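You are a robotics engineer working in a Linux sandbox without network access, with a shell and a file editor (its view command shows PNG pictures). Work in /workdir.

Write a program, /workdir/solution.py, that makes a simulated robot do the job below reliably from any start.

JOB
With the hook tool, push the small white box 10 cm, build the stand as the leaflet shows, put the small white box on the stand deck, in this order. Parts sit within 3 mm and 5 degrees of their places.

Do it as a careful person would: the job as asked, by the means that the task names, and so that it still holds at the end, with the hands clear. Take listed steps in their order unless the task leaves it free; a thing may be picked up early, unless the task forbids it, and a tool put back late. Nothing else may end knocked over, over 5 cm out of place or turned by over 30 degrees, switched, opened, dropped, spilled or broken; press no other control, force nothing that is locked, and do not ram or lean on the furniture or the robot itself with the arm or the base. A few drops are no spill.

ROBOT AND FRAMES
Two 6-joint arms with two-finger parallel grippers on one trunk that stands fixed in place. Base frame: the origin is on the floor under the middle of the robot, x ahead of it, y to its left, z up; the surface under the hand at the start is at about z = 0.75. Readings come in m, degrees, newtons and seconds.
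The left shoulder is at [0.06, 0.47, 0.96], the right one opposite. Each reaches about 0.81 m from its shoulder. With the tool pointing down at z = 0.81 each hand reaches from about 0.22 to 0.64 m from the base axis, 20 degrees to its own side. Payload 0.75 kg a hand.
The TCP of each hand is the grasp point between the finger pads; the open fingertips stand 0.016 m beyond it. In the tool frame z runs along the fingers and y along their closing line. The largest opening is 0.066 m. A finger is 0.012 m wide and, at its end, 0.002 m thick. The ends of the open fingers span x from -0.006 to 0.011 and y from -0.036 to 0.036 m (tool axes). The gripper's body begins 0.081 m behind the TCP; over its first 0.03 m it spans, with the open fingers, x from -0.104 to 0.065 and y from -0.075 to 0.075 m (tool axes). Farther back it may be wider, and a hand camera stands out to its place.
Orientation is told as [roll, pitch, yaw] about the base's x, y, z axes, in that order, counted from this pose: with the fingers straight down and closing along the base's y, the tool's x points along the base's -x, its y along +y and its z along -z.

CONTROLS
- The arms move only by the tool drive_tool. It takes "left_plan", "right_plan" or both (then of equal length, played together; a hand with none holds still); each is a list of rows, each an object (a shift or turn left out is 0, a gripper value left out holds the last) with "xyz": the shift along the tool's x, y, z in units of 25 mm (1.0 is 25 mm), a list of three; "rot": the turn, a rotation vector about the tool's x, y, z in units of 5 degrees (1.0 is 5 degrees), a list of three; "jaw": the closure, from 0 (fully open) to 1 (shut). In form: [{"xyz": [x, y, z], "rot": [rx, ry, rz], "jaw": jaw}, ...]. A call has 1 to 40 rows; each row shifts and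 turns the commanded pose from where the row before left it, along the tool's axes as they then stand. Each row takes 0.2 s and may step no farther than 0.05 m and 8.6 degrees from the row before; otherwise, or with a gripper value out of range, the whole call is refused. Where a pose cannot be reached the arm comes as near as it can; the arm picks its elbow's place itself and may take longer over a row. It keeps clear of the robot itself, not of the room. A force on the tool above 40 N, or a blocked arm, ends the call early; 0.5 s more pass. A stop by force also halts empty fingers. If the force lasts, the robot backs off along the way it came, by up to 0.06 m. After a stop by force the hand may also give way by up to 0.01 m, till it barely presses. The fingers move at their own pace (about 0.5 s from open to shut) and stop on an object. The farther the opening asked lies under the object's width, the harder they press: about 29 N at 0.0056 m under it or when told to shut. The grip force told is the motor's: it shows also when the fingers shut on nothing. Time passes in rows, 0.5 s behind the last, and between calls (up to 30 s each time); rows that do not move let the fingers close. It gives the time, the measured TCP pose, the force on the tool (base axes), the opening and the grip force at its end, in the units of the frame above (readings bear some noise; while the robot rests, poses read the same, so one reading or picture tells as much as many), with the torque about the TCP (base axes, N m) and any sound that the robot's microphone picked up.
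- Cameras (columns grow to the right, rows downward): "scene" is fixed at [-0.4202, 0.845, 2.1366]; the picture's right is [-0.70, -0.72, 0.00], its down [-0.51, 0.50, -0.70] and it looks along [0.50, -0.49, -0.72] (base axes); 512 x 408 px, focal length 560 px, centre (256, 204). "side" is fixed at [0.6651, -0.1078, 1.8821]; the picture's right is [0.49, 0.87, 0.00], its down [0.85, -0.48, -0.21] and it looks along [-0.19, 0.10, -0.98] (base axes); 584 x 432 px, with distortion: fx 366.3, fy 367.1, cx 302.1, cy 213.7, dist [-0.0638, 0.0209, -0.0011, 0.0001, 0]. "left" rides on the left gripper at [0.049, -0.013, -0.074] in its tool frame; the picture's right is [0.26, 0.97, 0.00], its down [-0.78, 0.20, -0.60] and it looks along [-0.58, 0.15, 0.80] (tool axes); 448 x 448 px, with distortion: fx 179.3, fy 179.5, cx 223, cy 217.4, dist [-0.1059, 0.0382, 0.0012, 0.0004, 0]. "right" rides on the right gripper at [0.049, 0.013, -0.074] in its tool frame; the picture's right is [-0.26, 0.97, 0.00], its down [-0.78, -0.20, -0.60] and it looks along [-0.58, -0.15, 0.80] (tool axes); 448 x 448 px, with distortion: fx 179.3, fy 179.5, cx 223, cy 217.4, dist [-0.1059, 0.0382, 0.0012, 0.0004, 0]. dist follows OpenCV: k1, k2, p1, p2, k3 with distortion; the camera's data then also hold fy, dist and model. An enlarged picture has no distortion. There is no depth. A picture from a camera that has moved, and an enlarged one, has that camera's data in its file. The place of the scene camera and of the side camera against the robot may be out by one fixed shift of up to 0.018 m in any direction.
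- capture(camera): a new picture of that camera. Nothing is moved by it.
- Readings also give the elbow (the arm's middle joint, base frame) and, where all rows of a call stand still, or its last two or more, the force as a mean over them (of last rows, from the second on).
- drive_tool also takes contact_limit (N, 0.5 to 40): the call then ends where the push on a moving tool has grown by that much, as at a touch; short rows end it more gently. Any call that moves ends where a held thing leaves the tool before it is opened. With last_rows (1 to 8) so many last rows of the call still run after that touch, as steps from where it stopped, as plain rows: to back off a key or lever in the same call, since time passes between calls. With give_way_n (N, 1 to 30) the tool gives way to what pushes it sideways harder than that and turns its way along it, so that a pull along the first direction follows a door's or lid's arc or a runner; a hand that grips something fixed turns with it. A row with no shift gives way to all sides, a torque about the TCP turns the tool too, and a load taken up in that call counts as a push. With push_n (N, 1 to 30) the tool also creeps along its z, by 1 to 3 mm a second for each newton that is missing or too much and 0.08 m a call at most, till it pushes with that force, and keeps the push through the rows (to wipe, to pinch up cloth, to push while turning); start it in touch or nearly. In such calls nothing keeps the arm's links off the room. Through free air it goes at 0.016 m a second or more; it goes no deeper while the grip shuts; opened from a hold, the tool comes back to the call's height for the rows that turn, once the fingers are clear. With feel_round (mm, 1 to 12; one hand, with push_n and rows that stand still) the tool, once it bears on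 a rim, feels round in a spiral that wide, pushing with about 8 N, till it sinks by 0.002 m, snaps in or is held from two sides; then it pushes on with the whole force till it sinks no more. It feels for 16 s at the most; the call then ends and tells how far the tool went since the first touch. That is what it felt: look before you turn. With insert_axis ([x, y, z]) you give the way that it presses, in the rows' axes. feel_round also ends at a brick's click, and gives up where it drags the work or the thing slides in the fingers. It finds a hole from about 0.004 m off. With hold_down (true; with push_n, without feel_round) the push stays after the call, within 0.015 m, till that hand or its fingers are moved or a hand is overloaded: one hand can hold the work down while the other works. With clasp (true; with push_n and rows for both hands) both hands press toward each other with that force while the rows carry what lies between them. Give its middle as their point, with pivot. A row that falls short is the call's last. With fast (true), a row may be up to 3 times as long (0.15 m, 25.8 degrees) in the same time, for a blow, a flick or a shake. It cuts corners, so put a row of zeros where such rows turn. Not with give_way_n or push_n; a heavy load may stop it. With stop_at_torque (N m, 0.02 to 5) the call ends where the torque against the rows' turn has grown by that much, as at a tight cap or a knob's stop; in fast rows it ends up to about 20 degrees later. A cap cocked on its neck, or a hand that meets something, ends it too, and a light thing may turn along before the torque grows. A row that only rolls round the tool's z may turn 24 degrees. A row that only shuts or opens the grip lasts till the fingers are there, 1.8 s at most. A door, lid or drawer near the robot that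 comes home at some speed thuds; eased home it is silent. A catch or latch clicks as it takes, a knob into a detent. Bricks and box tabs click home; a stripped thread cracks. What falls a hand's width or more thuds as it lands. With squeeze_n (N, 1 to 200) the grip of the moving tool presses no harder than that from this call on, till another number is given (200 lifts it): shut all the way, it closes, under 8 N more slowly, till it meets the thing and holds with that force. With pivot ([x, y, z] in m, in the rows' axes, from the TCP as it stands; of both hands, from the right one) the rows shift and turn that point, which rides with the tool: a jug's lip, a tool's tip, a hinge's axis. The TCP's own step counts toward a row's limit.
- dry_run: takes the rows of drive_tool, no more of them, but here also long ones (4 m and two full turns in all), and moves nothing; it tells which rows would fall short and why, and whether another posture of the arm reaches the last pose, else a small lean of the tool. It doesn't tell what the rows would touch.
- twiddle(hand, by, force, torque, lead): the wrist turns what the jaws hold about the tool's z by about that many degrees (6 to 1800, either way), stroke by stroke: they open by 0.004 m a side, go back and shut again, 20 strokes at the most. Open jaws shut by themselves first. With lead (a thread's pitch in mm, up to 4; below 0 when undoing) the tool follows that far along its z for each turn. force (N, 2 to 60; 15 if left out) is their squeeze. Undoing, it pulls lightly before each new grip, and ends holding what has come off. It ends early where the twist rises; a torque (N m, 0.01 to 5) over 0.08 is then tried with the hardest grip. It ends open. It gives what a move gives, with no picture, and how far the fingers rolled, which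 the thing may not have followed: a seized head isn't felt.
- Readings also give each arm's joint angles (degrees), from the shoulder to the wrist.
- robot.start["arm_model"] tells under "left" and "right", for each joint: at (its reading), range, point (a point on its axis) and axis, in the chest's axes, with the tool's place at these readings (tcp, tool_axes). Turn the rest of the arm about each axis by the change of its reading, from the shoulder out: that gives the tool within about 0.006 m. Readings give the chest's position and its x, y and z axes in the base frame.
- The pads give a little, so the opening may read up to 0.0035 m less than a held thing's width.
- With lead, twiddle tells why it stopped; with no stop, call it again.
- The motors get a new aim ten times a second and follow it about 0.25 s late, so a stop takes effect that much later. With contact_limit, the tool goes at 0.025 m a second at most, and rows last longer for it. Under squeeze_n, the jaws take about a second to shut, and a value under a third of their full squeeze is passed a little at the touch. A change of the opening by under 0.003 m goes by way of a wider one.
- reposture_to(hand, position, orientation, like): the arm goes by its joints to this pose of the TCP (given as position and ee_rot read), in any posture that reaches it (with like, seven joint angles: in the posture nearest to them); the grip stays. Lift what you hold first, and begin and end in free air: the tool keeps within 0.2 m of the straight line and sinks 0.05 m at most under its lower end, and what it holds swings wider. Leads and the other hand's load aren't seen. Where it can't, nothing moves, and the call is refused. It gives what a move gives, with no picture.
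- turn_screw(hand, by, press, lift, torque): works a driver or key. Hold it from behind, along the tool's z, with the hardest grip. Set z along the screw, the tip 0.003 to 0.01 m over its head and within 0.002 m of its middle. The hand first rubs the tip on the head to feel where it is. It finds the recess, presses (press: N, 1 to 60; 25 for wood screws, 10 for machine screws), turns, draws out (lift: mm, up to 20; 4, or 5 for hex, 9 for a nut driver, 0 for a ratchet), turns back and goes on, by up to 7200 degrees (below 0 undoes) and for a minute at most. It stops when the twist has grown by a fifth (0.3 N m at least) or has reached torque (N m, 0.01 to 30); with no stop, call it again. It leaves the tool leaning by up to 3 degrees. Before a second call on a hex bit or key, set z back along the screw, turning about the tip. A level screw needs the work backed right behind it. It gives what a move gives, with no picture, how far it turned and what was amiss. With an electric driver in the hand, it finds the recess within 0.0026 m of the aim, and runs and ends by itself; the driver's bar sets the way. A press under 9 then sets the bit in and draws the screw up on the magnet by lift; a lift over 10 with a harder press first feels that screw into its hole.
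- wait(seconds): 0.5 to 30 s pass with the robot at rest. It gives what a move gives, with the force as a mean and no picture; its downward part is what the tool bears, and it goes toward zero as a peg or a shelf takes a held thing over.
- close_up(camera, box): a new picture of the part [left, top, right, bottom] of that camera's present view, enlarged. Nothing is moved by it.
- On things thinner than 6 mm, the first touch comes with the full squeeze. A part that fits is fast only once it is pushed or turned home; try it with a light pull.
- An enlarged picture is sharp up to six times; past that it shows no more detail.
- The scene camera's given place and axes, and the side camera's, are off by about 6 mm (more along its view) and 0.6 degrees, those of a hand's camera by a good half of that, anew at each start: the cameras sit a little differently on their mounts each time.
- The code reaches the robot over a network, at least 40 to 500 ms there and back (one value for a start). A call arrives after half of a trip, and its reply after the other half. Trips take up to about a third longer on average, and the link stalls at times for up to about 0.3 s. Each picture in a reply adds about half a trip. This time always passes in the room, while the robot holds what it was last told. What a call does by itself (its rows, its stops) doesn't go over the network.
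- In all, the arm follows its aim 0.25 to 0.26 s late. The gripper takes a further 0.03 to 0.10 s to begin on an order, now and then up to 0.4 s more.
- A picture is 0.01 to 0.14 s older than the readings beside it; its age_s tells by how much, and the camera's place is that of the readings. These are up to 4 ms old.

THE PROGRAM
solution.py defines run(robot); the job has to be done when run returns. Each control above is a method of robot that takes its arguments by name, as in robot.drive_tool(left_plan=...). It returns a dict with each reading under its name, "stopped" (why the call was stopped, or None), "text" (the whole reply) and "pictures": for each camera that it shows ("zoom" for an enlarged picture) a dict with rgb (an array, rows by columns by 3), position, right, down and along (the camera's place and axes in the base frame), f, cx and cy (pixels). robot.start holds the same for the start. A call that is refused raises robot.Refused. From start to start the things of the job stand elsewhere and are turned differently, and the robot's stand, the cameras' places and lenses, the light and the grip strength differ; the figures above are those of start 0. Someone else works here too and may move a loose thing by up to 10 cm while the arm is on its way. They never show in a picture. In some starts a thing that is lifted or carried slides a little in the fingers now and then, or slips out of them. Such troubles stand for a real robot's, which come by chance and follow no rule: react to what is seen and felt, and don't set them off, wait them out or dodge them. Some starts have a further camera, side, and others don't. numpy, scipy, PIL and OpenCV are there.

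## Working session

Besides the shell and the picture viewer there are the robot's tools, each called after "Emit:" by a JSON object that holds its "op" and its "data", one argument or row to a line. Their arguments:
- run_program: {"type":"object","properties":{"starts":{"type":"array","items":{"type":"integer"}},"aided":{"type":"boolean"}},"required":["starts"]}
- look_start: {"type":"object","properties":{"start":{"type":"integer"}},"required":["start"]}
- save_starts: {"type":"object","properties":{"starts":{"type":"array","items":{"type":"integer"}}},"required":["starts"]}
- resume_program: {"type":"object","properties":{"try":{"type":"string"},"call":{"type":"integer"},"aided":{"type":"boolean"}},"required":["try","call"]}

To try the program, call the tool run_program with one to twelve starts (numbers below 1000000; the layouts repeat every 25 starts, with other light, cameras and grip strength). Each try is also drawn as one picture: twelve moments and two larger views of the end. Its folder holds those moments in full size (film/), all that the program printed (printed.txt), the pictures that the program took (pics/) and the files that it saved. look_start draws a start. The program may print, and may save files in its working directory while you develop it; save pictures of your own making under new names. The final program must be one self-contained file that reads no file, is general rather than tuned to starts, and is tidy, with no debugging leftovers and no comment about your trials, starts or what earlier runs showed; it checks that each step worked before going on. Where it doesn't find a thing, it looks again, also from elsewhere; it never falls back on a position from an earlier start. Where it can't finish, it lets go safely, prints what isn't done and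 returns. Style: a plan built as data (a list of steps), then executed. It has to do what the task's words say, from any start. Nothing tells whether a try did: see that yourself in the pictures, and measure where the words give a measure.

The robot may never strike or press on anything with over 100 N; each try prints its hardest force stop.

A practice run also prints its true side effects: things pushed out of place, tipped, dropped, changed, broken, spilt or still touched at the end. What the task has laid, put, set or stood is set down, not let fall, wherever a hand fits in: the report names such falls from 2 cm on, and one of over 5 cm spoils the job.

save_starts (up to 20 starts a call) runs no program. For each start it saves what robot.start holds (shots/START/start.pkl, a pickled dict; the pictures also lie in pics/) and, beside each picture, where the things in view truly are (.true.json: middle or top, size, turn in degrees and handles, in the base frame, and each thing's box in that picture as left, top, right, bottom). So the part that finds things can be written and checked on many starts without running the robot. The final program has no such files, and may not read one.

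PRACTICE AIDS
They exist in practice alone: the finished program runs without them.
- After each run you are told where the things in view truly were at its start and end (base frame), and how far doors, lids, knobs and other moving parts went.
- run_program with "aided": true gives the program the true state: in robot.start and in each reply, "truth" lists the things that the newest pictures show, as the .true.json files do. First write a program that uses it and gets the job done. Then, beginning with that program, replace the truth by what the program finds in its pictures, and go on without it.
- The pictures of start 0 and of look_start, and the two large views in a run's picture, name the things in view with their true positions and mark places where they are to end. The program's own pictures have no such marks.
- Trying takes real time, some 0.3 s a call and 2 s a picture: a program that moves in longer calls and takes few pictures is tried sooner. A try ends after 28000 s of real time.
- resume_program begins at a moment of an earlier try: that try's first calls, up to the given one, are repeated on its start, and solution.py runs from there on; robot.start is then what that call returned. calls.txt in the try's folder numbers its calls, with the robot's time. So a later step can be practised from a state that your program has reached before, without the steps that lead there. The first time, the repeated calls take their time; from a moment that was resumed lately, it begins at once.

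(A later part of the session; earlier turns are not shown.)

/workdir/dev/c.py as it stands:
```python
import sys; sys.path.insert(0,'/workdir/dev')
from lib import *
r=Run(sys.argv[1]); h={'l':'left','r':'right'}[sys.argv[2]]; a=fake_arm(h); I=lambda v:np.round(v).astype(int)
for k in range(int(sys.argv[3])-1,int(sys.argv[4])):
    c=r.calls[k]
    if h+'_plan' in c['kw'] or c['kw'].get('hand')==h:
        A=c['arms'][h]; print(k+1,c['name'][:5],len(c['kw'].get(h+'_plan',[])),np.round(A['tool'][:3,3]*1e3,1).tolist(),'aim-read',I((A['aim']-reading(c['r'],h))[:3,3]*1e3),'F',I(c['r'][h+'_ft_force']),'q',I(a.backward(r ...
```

Emit:
{"op": "run_program", "data": {
  "starts": [191,192,193,194,196,197,198,199,200,203,204,209]
}}

```text
start 191: the program ran to its end; ended at 1157 s after 595 calls; force stops 0; side effects: none; picture: runs/034_start191/film.png
truly, at the start (base frame, m): hook tool middle [0.699, 0.343, 0.771], turned -79.0 degrees; small white box middle [0.442, 0.222, 0.784], turned 135.0 degrees; stand base middle [0.393, 0.061, 0.764], turned -16.0 degrees; stand deck middle [0.42, -0.199, 0.782], turned -85.0 degrees; stand leg middle [0.431, 0.528, 0.794], turned -99.0 degrees; stand leg middle [0.416, 0.425, 0.794], turned -99.0 degrees; stand leg middle [0.322, 0.544, 0.794], turned -99.0 degrees; stand leg middle [0.307, 0.441, 0.794], turned -99.0 degrees; red marker post middle [0.304, -0.187, 0.787], turned -85.0 degrees; green marker post middle [0.373, -0.425, 0.776], turned 82.0 degrees; blue marker post middle [0.223, -0.39, 0.77], turned 16.0 degrees; stand deck top [0.416, -0.2, 0.774], turned -85.0 degrees; deck tray middle [0.384, -0.24, 0.758], turned -85.0 degrees; leg tray middle [0.369, 0.484, 0.76], turned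 -99.0 degrees; box stand leaflet middle [0.707, -0.22, 0.883], turned -90.0 degrees
truly, at the end (base frame, m): hook tool middle [0.699, 0.344, 0.771], turned -79.0 degrees; small white box middle [0.332, 0.018, 0.875], turned -106.0 degrees; stand base middle [0.331, 0.015, 0.764], turned -14.0 degrees; stand deck middle [0.331, 0.014, 0.849], turned 165.0 degrees; stand leg middle [0.271, -0.01, 0.802], turned 141.0 degrees; stand leg middle [0.391, 0.039, 0.802], turned 172.0 degrees; stand leg middle [0.29, 0.064, 0.802], turned 82.0 degrees; stand leg middle [0.372, -0.035, 0.802], turned 111.0 degrees; red marker post middle [0.39, -0.053, 0.874], turned 19.0 degrees; green marker post middle [0.247, -0.015, 0.868], turned -142.0 degrees; blue marker post middle [0.272, 0.082, 0.862], turned -29.0 degrees; leg tray middle [0.369, 0.484, 0.76], turned -99.0 degrees; table scale tare button middle [0.444, 0.67, 0.769], slid to -0.0 (shut 0.0, open 0.002); deck tray middle [0.384, -0.24, 0.758], turned -85.0 degrees; table scale middle [0.53, 0.725, 0.759], turned -90.0 degrees
truly, parts that move: table scale tare button slides from 0 (shut) to 2 (open) mm: -0 at the start, -0 to -0 on the way, -0 at the end; test lamp switch turns from -7 (shut) to 7 (open) degrees: 7 at the start, 7 to 7 on the way, 7 at the end
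185 pushed 105.8
595 Done.
595 calls 595 pics 146 clock 1157.1 cpu 224

start 192: the program ran to its end; ended at 1465 s after 643 calls; force stops 0; side effects: none; picture: runs/034_start192/film.png
truly, at the start (base frame, m): hook tool middle [0.701, 0.354, 0.771], turned -90.0 degrees; small white box middle [0.732, 0.417, 0.784], turned -88.0 degrees; stand base middle [0.494, 0.192, 0.764], turned 97.0 degrees; stand deck middle [0.524, -0.242, 0.78], turned -4.0 degrees; stand leg middle [0.489, 0.528, 0.794], turned -87.0 degrees; stand leg middle [0.494, 0.424, 0.794], turned -87.0 degrees; stand leg middle [0.379, 0.523, 0.794], turned -87.0 degrees; stand leg middle [0.384, 0.419, 0.794], turned -87.0 degrees; red marker post middle [0.333, -0.247, 0.787], turned -73.0 degrees; green marker post middle [0.403, -0.325, 0.78], turned -55.0 degrees; blue marker post middle [0.38, -0.276, 0.774], turned 55.0 degrees; stand deck top [0.523, -0.247, 0.772], turned -4.0 degrees; leg tray middle [0.436, 0.474, 0.76], turned -87.0 degrees; deck tray middle [0.422, -0.282, 0.758], turned -73.0 degrees
truly, at the end (base frame, m): hook tool middle [0.701, 0.354, 0.771], turned -90.0 degrees; small white box middle [0.349, 0.012, 0.875], turned -87.0 degrees; stand base middle [0.346, 0.011, 0.764], turned 93.0 degrees; stand deck middle [0.346, 0.011, 0.849], turned 93.0 degrees; stand leg middle [0.305, 0.061, 0.802], turned -159.0 degrees; stand leg middle [0.381, 0.065, 0.802], turned -144.0 degrees; stand leg middle [0.311, -0.043, 0.802], turned 95.0 degrees; stand leg middle [0.386, -0.039, 0.802], turned 94.0 degrees; red marker post middle [0.299, -0.065, 0.874], turned 154.0 degrees; green marker post middle [0.292, 0.083, 0.868], turned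 97.0 degrees; blue marker post middle [0.392, 0.087, 0.862], turned -17.0 degrees; leg tray middle [0.436, 0.474, 0.76], turned -87.0 degrees; deck tray middle [0.422, -0.282, 0.758], turned -73.0 degrees; table scale tare button middle [0.494, 0.67, 0.769], slid to -0.0 (shut 0.0, open 0.002)
truly, parts that move: table scale tare button slides from 0 (shut) to 2 (open) mm: -0 at the start, -0 to -0 on the way, -0 at the end; test lamp switch turns from -7 (shut) to 7 (open) degrees: 7 at the start, 7 to 7 on the way, 7 at the end
158   STOP 158 stopped in row 11 (left hand): the held thing left the tool; the commanded pose is now the measured one
159 Trying to push the box with the hook: the left arm was stopped (stopped in row 11 (left hand): the held thing left the tool; the commanded pose is now the measured one).
201 pushed 107.9
643 Done.
643 calls 643 pics 152 clock 1464.7 cpu 237

start 193: the program ran to its end; ended at 1699 s after 796 calls; force stops 0; side effects: none; picture: runs/034_start193/film.png
truly, at the start (base frame, m): hook tool middle [0.671, 0.284, 0.771], turned -84.0 degrees; small white box middle [0.684, 0.392, 0.784], turned -126.0 degrees; stand base middle [0.407, 0.044, 0.764], turned 120.0 degrees; stand deck middle [0.462, -0.328, 0.782], turned 107.0 degrees; stand leg middle [0.424, 0.48, 0.794], turned -97.0 degrees; stand leg middle [0.411, 0.377, 0.794], turned -97.0 degrees; stand leg middle [0.315, 0.494, 0.794], turned -97.0 degrees; stand leg middle [0.301, 0.391, 0.794], turned -97.0 degrees; red marker post middle [0.296, -0.283, 0.787], turned -90.0 degrees; green marker post middle [0.384, -0.15, 0.776], turned -149.0 degrees; blue marker post middle [0.301, -0.424, 0.774], turned -112.0 degrees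; stand deck top [0.465, -0.327, 0.774], turned 107.0 degrees; leg tray middle [0.363, 0.435, 0.76], turned -97.0 degrees; deck tray middle [0.372, -0.343, 0.758], turned -90.0 degrees; box stand leaflet middle [0.709, -0.233, 0.883], turned -91.0 degrees
truly, at the end (base frame, m): hook tool middle [0.671, 0.284, 0.771], turned -84.0 degrees; small white box middle [0.334, 0.015, 0.875], turned -40.0 degrees; stand base middle [0.331, 0.013, 0.764], turned 140.0 degrees; stand deck middle [0.33, 0.013, 0.849], turned 140.0 degrees; stand leg middle [0.395, 0.009, 0.802], turned 117.0 degrees; stand leg middle [0.315, 0.075, 0.802], turned 161.0 degrees; stand leg middle [0.346, -0.05, 0.802], turned 88.0 degrees; stand leg middle [0.266, 0.017, 0.802], turned 101.0 degrees; red marker post middle [0.354, -0.073, 0.874], turned 4.0 degrees; green marker post middle [0.242, 0.023, 0.868], turned -145.0 degrees; blue marker post middle [0.306, 0.099, 0.862], turned 57.0 degrees; stand deck top [0.333, 0.016, 0.841], turned 140.0 degrees; leg tray middle [0.363, 0.435, 0.76], turned -97.0 degrees; deck tray middle [0.372, -0.343, 0.758], turned -90.0 degrees; table scale tare button middle [0.444, 0.62, 0.769], slid to -0.0 (shut 0.0, open 0.002); table scale middle [0.53, 0.675, 0.759], turned -90.0 degrees
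truly, parts that move: table scale tare button slides from 0 (shut) to 2 (open) mm: -0 at the start, -0 to -0 on the way, -0 at the end; test lamp switch turns from -7 (shut) to 7 (open) degrees: 7 at the start, 7 to 7 on the way, 7 at the end
196 pushed 104.9
796 Done.
796 calls 796 pics 177 clock 1698.6 cpu 315

start 194: the program ran to its end; ended at 1297 s after 691 calls; force stops 0; side effects: none; picture: runs/034_start194/film.png
truly, at the start (base frame, m): hook tool middle [0.708, 0.252, 0.771], turned -82.0 degrees; small white box middle [0.712, 0.293, 0.784], turned -78.0 degrees; stand base middle [0.434, 0.046, 0.764], turned 100.0 degrees; stand deck middle [0.437, -0.412, 0.782], turned 59.0 degrees; stand leg middle [0.439, 0.461, 0.794], turned -87.0 degrees; stand leg middle [0.444, 0.357, 0.794], turned -87.0 degrees; stand leg middle [0.329, 0.456, 0.794], turned -87.0 degrees; stand leg middle [0.334, 0.352, 0.794], turned -87.0 degrees; red marker post middle [0.296, -0.293, 0.787], turned -96.0 degrees; green marker post middle [0.299, -0.132, 0.776], turned -179.0 degrees; blue marker post middle [0.336, -0.179, 0.77], turned 123.0 degrees; stand deck top [0.441, -0.414, 0.773], turned 59.0 degrees; leg tray middle [0.387, 0.406, 0.76], turned -87.0 degrees; deck tray middle [0.364, -0.361, 0.758], turned -96.0 degrees; box stand leaflet middle [0.732, -0.241, 0.883], turned -89.0 degrees
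truly, at the end (base frame, m): hook tool middle [0.707, 0.253, 0.771], turned -82.0 degrees; small white box middle [0.345, 0.005, 0.875], turned -98.0 degrees; stand base middle [0.34, 0.007, 0.764], turned 82.0 degrees; stand deck middle [0.339, 0.006, 0.849], turned 82.0 degrees; stand leg middle [0.385, 0.053, 0.802], turned 175.0 degrees; stand leg middle [0.31, 0.064, 0.802], turned -126.0 degrees; stand leg middle [0.295, -0.039, 0.802], turned 99.0 degrees; stand leg middle [0.37, -0.05, 0.802], turned -6.0 degrees; red marker post middle [0.279, -0.06, 0.874], turned -149.0 degrees; green marker post middle [0.3, 0.086, 0.868], turned 143.0 degrees; blue marker post middle [0.399, 0.072, 0.862], turned 26.0 degrees; stand deck top [0.343, 0.006, 0.841], turned 82.0 degrees; leg tray middle [0.386, 0.406, 0.76], turned -87.0 degrees; deck tray middle [0.364, -0.361, 0.758], turned -96.0 degrees; table scale tare button middle [0.444, 0.62, 0.769], slid to -0.0 (shut 0.0, open 0.002); table scale middle [0.53, 0.675, 0.759], turned -90.0 degrees
truly, parts that move: table scale tare button slides from 0 (shut) to 2 (open) mm: -0 at the start, -0 to -0 on the way, -0 at the end; test lamp switch turns from -7 (shut) to 7 (open) degrees: 7 at the start, 7 to 7 on the way, 7 at the end
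181 pushed 106.7
691 Done.
691 calls 691 pics 160 clock 1296.7 cpu 248

start 196: the program ran to its end; ended at 1219 s after 616 calls; force stops 0; side effects: none; picture: runs/034_start196/film.png
truly, at the start (base frame, m): hook tool middle [0.692, 0.278, 0.771], turned -78.0 degrees; small white box middle [0.715, 0.405, 0.784], turned -85.0 degrees; stand base middle [0.407, 0.092, 0.764], turned 96.0 degrees; stand deck middle [0.54, -0.175, 0.773], turned -82.0 degrees; stand leg middle [0.428, 0.441, 0.794], turned -92.0 degrees; stand leg middle [0.425, 0.338, 0.794], turned -92.0 degrees; stand leg middle [0.318, 0.444, 0.794], turned -92.0 degrees; stand leg middle [0.315, 0.34, 0.794], turned -92.0 degrees; red marker post middle [0.295, -0.284, 0.787], turned -90.0 degrees; green marker post middle [0.354, -0.155, 0.776], turned -45.0 degrees; blue marker post middle [0.354, -0.304, 0.774], turned 30.0 degrees; stand deck top [0.536, -0.176, 0.765], turned -82.0 degrees; leg tray middle [0.371, 0.391, 0.76], turned -92.0 degrees; table scale tare button middle [0.444, 0.62, 0.769], slid to -0.0 (shut 0.0, open 0.002); deck tray middle [0.37, -0.344, 0.758], turned -90.0 degrees
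truly, at the end (base frame, m): hook tool middle [0.691, 0.278, 0.771], turned -78.0 degrees; small white box middle [0.344, 0.015, 0.875], turned 4.0 degrees; stand base middle [0.348, 0.015, 0.764], turned 94.0 degrees; stand deck middle [0.348, 0.015, 0.849], turned -86.0 degrees; stand leg middle [0.306, 0.064, 0.802], turned 153.0 degrees; stand leg middle [0.313, -0.04, 0.802], turned 91.0 degrees; stand leg middle [0.382, 0.069, 0.802], turned -28.0 degrees; stand leg middle [0.389, -0.034, 0.802], turned 137.0 degrees; red marker post middle [0.393, 0.093, 0.874], turned 50.0 degrees; green marker post middle [0.403, -0.055, 0.868], turned -161.0 degrees; blue marker post middle [0.303, -0.062, 0.862], turned -71.0 degrees; stand deck top [0.344, 0.015, 0.841], turned -86.0 degrees; leg tray middle [0.371, 0.391, 0.76], turned -92.0 degrees; deck tray middle [0.37, -0.344, 0.758], turned -90.0 degrees; table scale tare button middle [0.444, 0.62, 0.769], slid to -0.0 (shut 0.0, open 0.002); table scale middle [0.53, 0.675, 0.759], turned -90.0 degrees
truly, parts that move: table scale tare button slides from 0 (shut) to 2 (open) mm: -0 at the start, -0 to -0 on the way, -0 at the end; test lamp switch turns from -7 (shut) to 7 (open) degrees: 7 at the start, 7 to 7 on the way, 7 at the end
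173 pushed 106.4
616 Done.
616 calls 616 pics 143 clock 1219.3 cpu 196

start 197: the program ran to its end; ended at 1337 s after 643 calls; force stops 0; side effects: none; picture: runs/034_start197/film.png
truly, at the start (base frame, m): hook tool middle [0.669, 0.286, 0.771], turned -90.0 degrees; small white box middle [0.724, 0.303, 0.784], turned -114.0 degrees; stand base middle [0.419, 0.03, 0.764], turned -11.0 degrees; stand deck middle [0.514, -0.224, 0.773], turned -65.0 degrees; stand leg middle [0.43, 0.431, 0.794], turned -104.0 degrees; stand leg middle [0.405, 0.33, 0.794], turned -104.0 degrees; stand leg middle [0.324, 0.457, 0.794], turned -104.0 degrees; stand leg middle [0.298, 0.356, 0.794], turned -104.0 degrees; red marker post middle [0.288, -0.334, 0.787], turned -76.0 degrees; green marker post middle [0.34, -0.429, 0.78], turned 18.0 degrees; blue marker post middle [0.317, -0.187, 0.77], turned -83.0 degrees; stand deck top [0.509, -0.226, 0.766], turned -65.0 degrees; leg tray middle [0.364, 0.393, 0.76], turned -104.0 degrees; deck tray middle [0.376, -0.374, 0.758], turned -76.0 degrees
truly, at the end (base frame, m): hook tool middle [0.669, 0.287, 0.771], turned -90.0 degrees; small white box middle [0.34, 0.004, 0.875], turned 164.0 degrees; stand base middle [0.337, 0.003, 0.764], turned -16.0 degrees; stand deck middle [0.337, 0.002, 0.849], turned 164.0 degrees; stand leg middle [0.376, -0.048, 0.802], turned 88.0 degrees; stand leg middle [0.276, -0.02, 0.802], turned 164.0 degrees; stand leg middle [0.297, 0.053, 0.802], turned 103.0 degrees; stand leg middle [0.397, 0.025, 0.802], turned 0.0 degrees; red marker post middle [0.394, -0.066, 0.874], turned 176.0 degrees; green marker post middle [0.252, -0.025, 0.868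], turned 135.0 degrees; blue marker post middle [0.28, 0.071, 0.862], turned -145.0 degrees; stand deck top [0.338, 0.006, 0.841], turned 164.0 degrees; leg tray middle [0.364, 0.393, 0.76], turned -104.0 degrees; deck tray middle [0.376, -0.374, 0.758], turned -76.0 degrees; table scale tare button middle [0.444, 0.62, 0.769], slid to -0.0 (shut 0.0, open 0.002); table scale middle [0.53, 0.675, 0.759], turned -90.0 degrees
truly, parts that move: table scale tare button slides from 0 (shut) to 2 (open) mm: -0 at the start, -0 to -0 on the way, -0 at the end; test lamp switch turns from -7 (shut) to 7 (open) degrees: 7 at the start, 7 to 7 on the way, 7 at the end
187 pushed 107.9
643 Done.
643 calls 643 pics 152 clock 1336.8 cpu 234

start 198: the program ran to its end; ended at 1236 s after 639 calls; force stops 0; side effects: none; picture: runs/034_start198/film.png
truly, at the start (base frame, m): hook tool middle [0.682, 0.154, 0.771], turned -81.0 degrees; small white box middle [0.682, 0.265, 0.784], turned -86.0 degrees; stand base middle [0.392, 0.083, 0.764], turned 158.0 degrees; stand deck middle [0.498, -0.246, 0.766], turned 176.0 degrees; stand leg middle [0.414, 0.389, 0.794], turned -92.0 degrees; stand leg middle [0.41, 0.285, 0.794], turned -92.0 degrees; stand leg middle [0.303, 0.392, 0.794], turned -92.0 degrees; stand leg middle [0.3, 0.289, 0.794], turned -92.0 degrees; red marker post middle [0.286, -0.398, 0.787], turned -82.0 degrees; green marker post middle [0.33, -0.308, 0.776], turned -3.0 degrees; blue marker post middle [0.291, -0.264, 0.77], turned -10.0 degrees; stand deck top [0.499, -0.242, 0.758], turned 176.0 degrees; leg tray middle [0.357, 0.339, 0.76], turned -92.0 degrees; deck tray middle [0.369, -0.448, 0.758], turned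 -82.0 degrees
truly, at the end (base frame, m): hook tool middle [0.68, 0.153, 0.771], turned -81.0 degrees; small white box middle [0.341, 0.028, 0.875], turned 174.0 degrees; stand base middle [0.335, 0.025, 0.764], turned 173.0 degrees; stand deck middle [0.336, 0.026, 0.849], turned 173.0 degrees; stand leg middle [0.391, 0.057, 0.802], turned 157.0 degrees; stand leg middle [0.279, -0.007, 0.802], turned 171.0 degrees; stand leg middle [0.382, -0.018, 0.802], turned 140.0 degrees; stand leg middle [0.287, 0.069, 0.802], turned 159.0 degrees; red marker post middle [0.403, -0.033, 0.874], turned -149.0 degrees; green marker post middle [0.256, -0.016, 0.868], turned 97.0 degrees; blue marker post middle [0.268, 0.084, 0.862], turned -46.0 degrees; stand deck top [0.336, 0.03, 0.841], turned 173.0 degrees; deck tray middle [0.369, -0.448, 0.758], turned -82.0 degrees; table scale tare button middle [0.444, 0.52, 0.769], slid to -0.0 (shut 0.0, open 0.002); leg tray middle [0.357, 0.339, 0.76], turned -92.0 degrees; table scale middle [0.53, 0.575, 0.759], turned -90.0 degrees
truly, parts that move: table scale tare button slides from 0 (shut) to 2 (open) mm: -0 at the start, -0 to -0 on the way, -0 at the end
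180 pushed 104.9
639 Done.
639 calls 639 pics 151 clock 1236.2 cpu 257

start 199: the program ran to its end; ended at 1410 s after 655 calls; force stops 0; side effects: none; picture: runs/034_start199/film.png
truly, at the start (base frame, m): hook tool middle [0.653, 0.161, 0.771], turned -89.0 degrees; small white box middle [0.717, 0.246, 0.784], turned -71.0 degrees; stand base middle [0.394, -0.002, 0.764], turned 63.0 degrees; stand deck middle [0.516, -0.407, 0.776], turned 119.0 degrees; stand leg middle [0.441, 0.381, 0.794], turned -95.0 degrees; stand leg middle [0.433, 0.277, 0.794], turned -95.0 degrees; stand leg middle [0.332, 0.39, 0.794], turned -95.0 degrees; stand leg middle [0.323, 0.286, 0.794], turned -95.0 degrees; red marker post middle [0.288, -0.372, 0.787], turned -91.0 degrees; green marker post middle [0.358, -0.254, 0.776], turned 156.0 degrees; blue marker post middle [0.282, -0.261, 0.77], turned -80.0 degrees; stand deck top [0.519, -0.405, 0.767], turned 119.0 degrees; leg tray middle [0.382, 0.333, 0.76], turned -95.0 degrees; table scale tare button middle [0.444, 0.52, 0.769], slid to -0.0 (shut 0.0, open 0.002)
truly, at the end (base frame, m): hook tool middle [0.652, 0.163, 0.771], turned -89.0 degrees; small white box middle [0.334, -0.017, 0.875], turned -132.0 degrees; stand base middle [0.336, -0.019, 0.764], turned 48.0 degrees; stand deck middle [0.336, -0.019, 0.849], turned -132.0 degrees; stand leg middle [0.329, -0.083, 0.802], turned 160.0 degrees; stand leg middle [0.399, -0.006, 0.802], turned 178.0 degrees; stand leg middle [0.273, -0.032, 0.802], turned 71.0 degrees; stand leg middle [0.343, 0.045, 0.802], turned 158.0 degrees; red marker post middle [0.423, 0.002, 0.874], turned 32.0 degrees; green marker post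 middle [0.323, -0.107, 0.868], turned -111.0 degrees; blue marker post middle [0.249, -0.04, 0.862], turned 177.0 degrees; stand deck top [0.333, -0.016, 0.841], turned -132.0 degrees; deck tray middle [0.362, -0.434, 0.758], turned -91.0 degrees; table scale tare button middle [0.444, 0.52, 0.769], slid to -0.0 (shut 0.0, open 0.002); leg tray middle [0.382, 0.333, 0.76], turned -95.0 degrees; table scale middle [0.53, 0.575, 0.759], turned -90.0 degrees
truly, parts that move: table scale tare button slides from 0 (shut) to 2 (open) mm: -0 at the start, -0 to -0 on the way, -0 at the end
168 pushed 107.1
655 Done.
655 calls 655 pics 157 clock 1410.1 cpu 225

start 200: the program ran to its end; ended at 1188 s after 630 calls; force stops 5, the hardest at 40 N; side effects: none; picture: runs/034_start200/film.png
truly, at the start (base frame, m): hook tool middle [0.719, 0.26, 0.771], turned -87.0 degrees; small white box middle [0.5, 0.175, 0.784], turned -61.0 degrees; stand base middle [0.453, -0.016, 0.764], turned 16.0 degrees; stand deck middle [0.548, -0.272, 0.778], turned 27.0 degrees; stand leg middle [0.468, 0.423, 0.794], turned -85.0 degrees; stand leg middle [0.476, 0.319, 0.794], turned -85.0 degrees; stand leg middle [0.358, 0.414, 0.794], turned -85.0 degrees; stand leg middle [0.366, 0.311, 0.794], turned -85.0 degrees; red marker post middle [0.347, -0.297, 0.787], turned -91.0 degrees; green marker post middle [0.41, -0.167, 0.776], turned -47.0 degrees; blue marker post middle [0.378, -0.51, 0.77], turned -25.0 degrees; stand deck top [0.549, -0.276, 0.77], turned 27.0 degrees; deck tray middle [0.421, -0.358, 0.758], turned -91.0 degrees; leg tray middle [0.417, 0.367, 0.76], turned -85.0 degrees
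truly, at the end (base frame, m): hook tool middle [0.718, 0.26, 0.771], turned -88.0 degrees; small white box middle [0.357, -0.005, 0.875], turned 23.0 degrees; stand base middle [0.354, 0.001, 0.764], turned 23.0 degrees; stand deck middle [0.354, 0.001, 0.849], turned 23.0 degrees; stand leg middle [0.387, 0.056, 0.802], turned 162.0 degrees; stand leg middle [0.291, 0.015, 0.802], turned -128.0 degrees; stand leg middle [0.416, -0.014, 0.802], turned 117.0 degrees; stand leg middle [0.321, -0.055, 0.802], turned 147.0 degrees; red marker post middle [0.266, 0.017, 0.874], turned 67.0 degrees; green marker post middle [0.402, 0.076, 0.868], turned -98.0 degrees; blue marker post middle [0.442, -0.016, 0.862], turned 148.0 degrees; stand deck top [0.356, -0.003, 0.841], turned 23.0 degrees; leg tray middle [0.417, 0.367, 0.76], turned -85.0 degrees; deck tray middle [0.421, -0.359, 0.758], turned -91.0 degrees; table scale tare button middle [0.494, 0.57, 0.769], slid to -0.0 (shut 0.0, open 0.002); table scale middle [0.58, 0.625, 0.759], turned -90.0 degrees
truly, parts that move: table scale tare button slides from 0 (shut) to 2 (open) mm: -0 at the start, -0 to -0 on the way, -0 at the end; test lamp switch turns from -7 (shut) to 7 (open) degrees: 7 at the start, 7 to 7 on the way, 7 at the end
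184   STOP 184 stopped (left hand): the force on the tool passed its limit at 40 N (the readings are from after the stop); the commanded pose is now the measured one
185 Trying to push the box with the hook: the left arm was stopped (stopped (left hand): the force on the tool passed its limit at 40 N (the readings are from after the stop); the commanded pose is now th
186   STOP 186 stopped in row 5 (left hand): the force on the tool passed its limit at 40 N (the readings are from after the stop); the commanded pose is now the measured one
188   STOP 188 stopped in row 5 (left hand): the force on the tool passed its limit at 40 N (the readings are from after the stop); the commanded pose is now the measured one
190   STOP 190 stopped in row 4 (left hand): the force on the tool passed its limit at 40 N (the readings are from after the stop); the commanded pose is now the measured one
192   STOP 192 stopped in row 6 (left hand): the force on the tool passed its limit at 40 N (the readings are from after the stop); the commanded pose is now the measured one
194 pushed 104.3
630 Done.
630 calls 630 pics 147 clock 1187.7 cpu 223

start 203: the program ran to its end; ended at 1439 s after 694 calls; force stops 0; side effects: none; picture: runs/034_start203/film.png
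truly, at the start (base frame, m): hook tool middle [0.828, 0.224, 0.771], turned -80.0 degrees; small white box middle [0.554, 0.174, 0.784], turned 46.0 degrees; stand base middle [0.497, -0.034, 0.764], turned 61.0 degrees; stand deck middle [0.577, -0.356, 0.78], turned 129.0 degrees; stand leg middle [0.53, 0.477, 0.794], turned -79.0 degrees; stand leg middle [0.549, 0.375, 0.794], turned -79.0 degrees; stand leg middle [0.422, 0.457, 0.794], turned -79.0 degrees; stand leg middle [0.441, 0.354, 0.794], turned -79.0 degrees; red marker post middle [0.381, -0.267, 0.787], turned -86.0 degrees; green marker post middle [0.414, -0.172, 0.776], turned 179.0 degrees; blue marker post middle [0.451, -0.489, 0.77], turned -102.0 degrees; stand deck top [0.579, -0.353, 0.771], turned 129.0 degrees; leg tray middle [0.485, 0.416, 0.76], turned -79.0 degrees; deck tray middle [0.461, -0.322, 0.758], turned -86.0 degrees
truly, at the end (base frame, m): hook tool middle [0.788, 0.224, 0.771], turned -80.0 degrees; small white box middle [0.395, -0.013, 0.875], turned 111.0 degrees; stand base middle [0.392, -0.015, 0.764], turned 23.0 degrees; stand deck middle [0.392, -0.015, 0.849], turned -157.0 degrees; stand leg middle [0.425, 0.041, 0.802], turned -132.0 degrees; stand leg middle [0.329, 0.0, 0.802], turned -118.0 degrees; stand leg middle [0.455, -0.03, 0.802], turned 107.0 degrees; stand leg middle [0.359, -0.07, 0.802], turned 107.0 degrees; red marker post middle [0.479, -0.033, 0.874], turned 176.0 degrees; green marker post middle [0.343, -0.09, 0.868], turned -174.0 degrees; blue marker post middle [0.304, 0.002, 0.862], turned 159.0 degrees; stand deck top [0.39, -0.012, 0.841], turned -157.0 degrees; leg tray middle [0.485, 0.416, 0.76], turned -79.0 degrees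; deck tray middle [0.461, -0.322, 0.758], turned -86.0 degrees; table scale tare button middle [0.544, 0.62, 0.769], slid to -0.0 (shut 0.0, open 0.002)
truly, parts that move: table scale tare button slides from 0 (shut) to 2 (open) mm: -0 at the start, -0 to -0 on the way, -0 at the end; test lamp switch turns from -7 (shut) to 7 (open) degrees: 7 at the start, 7 to 7 on the way, 7 at the end; tracker power switch turns from -7 (shut) to 7 (open) degrees: -7 at the start, -7 to -7 on the way, -7 at the end
245 pushed 105.8
694 Done.
694 calls 694 pics 164 clock 1439.3 cpu 264

start 204: the program ran to its end; ended at 1539 s after 767 calls; force stops 0; side effects: none; picture: runs/034_start204/film.png
truly, at the start (base frame, m): hook tool middle [0.73, 0.376, 0.771], turned -82.0 degrees; small white box middle [0.774, 0.447, 0.784], turned -104.0 degrees; stand base middle [0.411, 0.164, 0.764], turned -104.0 degrees; stand deck middle [0.52, -0.23, 0.775], turned -123.0 degrees; stand leg middle [0.429, 0.547, 0.794], turned -88.0 degrees; stand leg middle [0.432, 0.443, 0.794], turned -88.0 degrees; stand leg middle [0.318, 0.544, 0.794], turned -88.0 degrees; stand leg middle [0.322, 0.44, 0.794], turned -88.0 degrees; red marker post middle [0.292, -0.143, 0.787], turned -99.0 degrees; green marker post middle [0.218, 0.094, 0.776], turned 113.0 degrees; blue marker post middle [0.268, -0.384, 0.77], turned 77.0 degrees; stand deck top [0.515, -0.228, 0.767], turned -123.0 degrees; deck tray middle [0.358, -0.213, 0.758], turned -99.0 degrees; leg tray middle [0.375, 0.494, 0.76], turned -88.0 degrees; box stand leaflet middle [0.741, -0.181, 0.883], turned -91.0 degrees
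truly, at the end (base frame, m): hook tool middle [0.731, 0.377, 0.771], turned -82.0 degrees; small white box middle [0.315, 0.031, 0.875], turned 87.0 degrees; stand base middle [0.319, 0.03, 0.764], turned -93.0 degrees; stand deck middle [0.32, 0.031, 0.849], turned -93.0 degrees; stand leg middle [0.36, 0.08, 0.802], turned 134.0 degrees; stand leg middle [0.278, -0.019, 0.802], turned 130.0 degrees; stand leg middle [0.284, 0.084, 0.802], turned 81.0 degrees; stand leg middle [0.354, -0.024, 0.802], turned -16.0 degrees; red marker post middle [0.374, 0.102, 0.874], turned 154.0 degrees; green marker post middle [0.366, -0.046, 0.868], turned -142.0 degrees; blue marker post middle [0.266, -0.04, 0.862], turned -106.0 degrees; stand deck top [0.316, 0.031, 0.841], turned -93.0 degrees; leg tray middle [0.375, 0.494, 0.76], turned -88.0 degrees; deck tray middle [0.358, -0.214, 0.758], turned -99.0 degrees; table scale tare button middle [0.444, 0.72, 0.769], slid to -0.0 (shut 0.0, open 0.002)
truly, parts that move: table scale tare button slides from 0 (shut) to 2 (open) mm: -0 at the start, -0 to -0 on the way, -0 at the end; test lamp switch turns from -7 (shut) to 7 (open) degrees: 7 at the start, 7 to 7 on the way, 7 at the end; tracker power switch turns from -7 (shut) to 7 (open) degrees: -7 at the start, -7 to -7 on the way, -7 at the end; log key slides from 0 (shut) to 5 (open) mm: -0 at the start, -0 to -0 on the way, -0 at the end; mailer box lid turns from 0 (shut) to 125 (open) degrees: -0 at the start, -0 to -0 on the way, -0 at the end
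232 pushed 106.7
767 Done.
767 calls 767 pics 181 clock 1538.7 cpu 306

start 209: the program ran to its end; ended at 1383 s after 619 calls; force stops 0; side effects: none; picture: runs/034_start209/film.png
truly, at the start (base frame, m): hook tool middle [0.7, 0.157, 0.771], turned -78.0 degrees; small white box middle [0.728, 0.272, 0.784], turned -59.0 degrees; stand base middle [0.426, 0.01, 0.764], turned -169.0 degrees; stand deck middle [0.507, -0.403, 0.777], turned 135.0 degrees; stand leg middle [0.445, 0.368, 0.794], turned -98.0 degrees; stand leg middle [0.43, 0.265, 0.794], turned -98.0 degrees; stand leg middle [0.336, 0.384, 0.794], turned -98.0 degrees; stand leg middle [0.321, 0.281, 0.794], turned -98.0 degrees; red marker post middle [0.292, -0.345, 0.787], turned -94.0 degrees; green marker post middle [0.248, -0.137, 0.776], turned 126.0 degrees; blue marker post middle [0.34, -0.168, 0.77], turned 169.0 degrees; stand deck top [0.509, -0.4, 0.769], turned 135.0 degrees; leg tray middle [0.383, 0.324, 0.76], turned -98.0 degrees; table scale tare button middle [0.444, 0.52, 0.769], slid to -0.0 (shut 0.0, open 0.002); deck tray middle [0.362, -0.41, 0.758], turned -94.0 degrees
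truly, at the end (base frame, m): hook tool middle [0.698, 0.156, 0.771], turned -78.0 degrees; small white box middle [0.344, 0.024, 0.875], turned -67.0 degrees; stand base middle [0.346, 0.021, 0.764], turned -156.0 degrees; stand deck middle [0.346, 0.021, 0.849], turned -157.0 degrees; stand leg middle [0.283, 0.035, 0.802], turned -165.0 degrees; stand leg middle [0.408, 0.007, 0.802], turned -60.0 degrees; stand leg middle [0.378, 0.076, 0.802], turned 150.0 degrees; stand leg middle [0.313, -0.035, 0.802], turned 104.0 degrees; red marker post middle [0.433, 0.004, 0.874], turned -177.0 degrees; green marker post middle [0.298, -0.054, 0.868], turned -16.0 degrees; blue marker post middle [0.258, 0.038, 0.862], turned 42.0 degrees; stand deck top [0.344, 0.025, 0.841], turned -157.0 degrees; deck tray middle [0.363, -0.41, 0.758], turned -94.0 degrees; table scale tare button middle [0.444, 0.52, 0.769], slid to -0.0 (shut 0.0, open 0.002); leg tray middle [0.383, 0.324, 0.76], turned -98.0 degrees; table scale middle [0.53, 0.575, 0.759], turned -90.0 degrees
truly, parts that move: table scale tare button slides from 0 (shut) to 2 (open) mm: -0 at the start, -0 to -0 on the way, -0 at the end
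173 pushed 107.0
619 Done.
619 calls 619 pics 147 clock 1383.1 cpu 224
```

```bash
cd /workdir; cp bak/solution_031.py solution.py; python dev/c.py 034_start200 l 178 196; grep -E "==" runs/034_start193/notes.txt; cat dev/ins.py; for d in runs/033_* runs/034_*; do echo -n "$d: "; awk '/==/{if(n)printf "%d ",c; c=0; n=($0~/press|deck on/)} / hold /{c++} END{print ""}' $d/notes.txt; done
```

```text
178 drive 8 [407.9, 52.6, 875.0] aim-read [ 0 -3  5] F [ 4 -4  4] q [-52  28  90  11  37  -4] w39.2
179 repos 0 [408.0, 52.1, 864.5] aim-read [ 0 -2  6] F [ 4 -4  4] q [-52  29  90  11  36  -5] w39.2
181 drive 29 [456.6, -36.9, 858.9] aim-read [ 2 -5 16] F [-19  26  -4] q [-54  51  51   8  53  -2] w39.2
183 drive 17 [467.9, -56.6, 859.6] aim-read [ 1 -5 16] F [-17  23  -3] q [-54  59  36   7  61   0] w39.2
184 repos 0 [468.3, -56.8, 857.8] aim-read [ 3 -6 45] F [ 11 -15   2] q [-54  59  36   8  60   0] w39.2
185 repos 0 [466.0, -53.9, 847.4] aim-read [ 3 -4 16] F [-22  31  -3] q [-54  59  37   7  61   0] w39.2
186 drive 11 [463.9, -51.8, 845.4] aim-read [ 0  0 66] F [ 0 -1  1] q [-54  59  37   7  61   0] w39.2
187 repos 0 [462.3, -49.7, 839.5] aim-read [ 2 -3 12] F [-20  27  -1] q [-54  60  37   7  61   0] w39.2
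188 drive 10 [464.2, -51.9, 848.8] aim-read [ 0  0 63] F [ 1 -2  1] q [-54  59  37   7  61   0] w39.2
189 repos 0 [463.5, -51.2, 844.2] aim-read [ 1 -2 10] F [-1  2  1] q [-54  59  37   7  61   0] w39.2
190 drive 10 [462.5, -49.6, 840.8] aim-read [ 1 -2 71] F [ 12 -14   2] q [-54  59  38   7  60   0] w39.2
191 repos 0 [461.4, -48.8, 836.0] aim-read [ 2 -2 10] F [  8 -11   5] q [-54  59  39   7  60   0] w39.2
192 drive 9 [463.3, -50.3, 857.3] aim-read [ 0 -2 55] F [ 7 -8  2] q [-54  57  38   7  61   0] w39.2
193 repos 0 [462.6, -49.9, 852.9] aim-read [ 1 -1 10] F [-1  1  1] q [-54  58  39   7  61   0] w39.2
195 drive 28 [626.5, 307.2, 809.2] aim-read [3 1 8] F [ 6 -3  3] q [-17  51  57   3  61  66] w39.2
196 repos 0 [625.8, 307.5, 807.8] aim-read [ 3  0 10] F [ 8 -4  2] q [-17  51  57   3  61  66] w39.2
0 == clear the hands (0 s)
4 == calibrate the arms (11 s)
48 == find the things (133 s)
153 == push the box with the hook (418 s)
196 == lay the hook down (539 s)
219 == draw the base within reach (581 s)
279 == press leg 1 into the base (703 s)
326 == press leg 2 into the base (788 s)
369 == press leg 3 into the base (862 s)
412 == press leg 4 into the base (943 s)
451 == put the deck on the legs (1014 s)
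609 == press the red post on its pin (1353 s)
649 == press the green post on its pin (1423 s)
686 == press the blue post on its pin (1483 s)
727 == see that the deck still sits (1558 s)
730 == put the box on the deck (1562 s)
767 == put the hook back (1640 s)
794 == clear the hands (1692 s)
import sys,re; sys.path.insert(0,'/workdir/dev')
from lib import *
from collections import defaultdict
S=defaultdict(list)
for d in sorted(glob.glob('/workdir/runs/'+sys.argv[1])):
    r=Run(d); L=open(d+'/notes.txt').read().split('\n'); pecks=0; first=None
    for l in L:
        m=re.match(r'(\d+) (.*)',l)
        if not m: continue
        n,s=int(m[1]),m[2]
        if s.startswith('take '): name=s.split()[-4]; h={'l':'left','r':'right'}[s.split()[-3][0]]; pecks=-1; first=None; F=[]
        if s.startswith('settle'): pecks+=1; ns=n
        if s.startswith('press'):
            F.append(s.split()[1]); first=first or n
        if s.startswith('release') and first:
            z=lambda k:r.calls[k-1]['arms'][h]['tool'][2,3]*1e3
            S[name].append('%d:%.1f/%.1f/%s'%(pecks,z(ns+1)-z(n),z(ns+2)-z(n),F[-2:][0])); first=None
for k,v in S.items(): print(k,' '.join(v))
runs/033_start180: 3 3 3 3 5 3 3 3 
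runs/033_start181: 3 3 3 3 3 3 3 3 
runs/033_start182: 3 3 3 3 3 4 3 3 
runs/033_start183: 4 3 5 3 3 3 3 3 
runs/033_start184: 3 3 3 3 3 3 3 3 
runs/033_start185: 3 5 4 3 3 4 3 3 
runs/033_start186: 3 3 3 3 3 3 3 3 
runs/033_start187: 3 3 3 3 3 3 3 3 
runs/033_start188: 3 3 3 3 3 3 3 3 
runs/033_start189: 3 3 3 3 3 3 3 3 
runs/033_start190: 3 3 4 3 3 3 3 3 
runs/033_start195: 3 3 3 3 3 3 3 3 
runs/034_start191: 3 3 3 3 3 3 3 3 
runs/034_start192: 3 4 3 3 3 3 3 3 
runs/034_start193: 3 3 3 3 8 3 3 3 
runs/034_start194: 4 3 3 3 4 3 3 3 
runs/034_start196: 3 3 3 3 3 3 3 3 
runs/034_start197: 3 3 3 3 3 4 4 3 
runs/034_start198: 3 3 3 3 3 3 3 3 
runs/034_start199: 3 4 3 4 3 3 3 3 
runs/034_start200: 3 3 3 3 3 3 3 4 
runs/034_start203: 3 3 3 3 3 3 3 3 
runs/034_start204: 3 3 3 3 3 3 3 3 
runs/034_start209: 3 3 3 3 3 3 3 3 
```

```bash
cd /workdir; awk 'length>120' src/*.py | head; diff -rq src bak/src_034; python dev/build.py; wc -l solution.py; python -m pyflakes solution.py 2>&1 | head; ls src; cat dev/build.py
```

```text
2068 lines
2067 solution.py
python3.13: No module named pyflakes
10_geometry.py
20_solids.py
30_pictures.py
40_shapes.py
45_seek.py
50_arm.py
55_things.py
60_bench.py
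65_calibrate.py
70_handle.py
80_job.py
90_run.py
import sys,glob
s=''.join(open(f).read() for f in sorted(glob.glob('/workdir/src/*.py')))
for f in sys.argv[1:]: s+=open('/workdir/dev/'+f+'.py').read()
compile(s,'solution.py','exec'); open('/workdir/solution.py','w').write(s); print(len(s.split('\n')),'lines')
```

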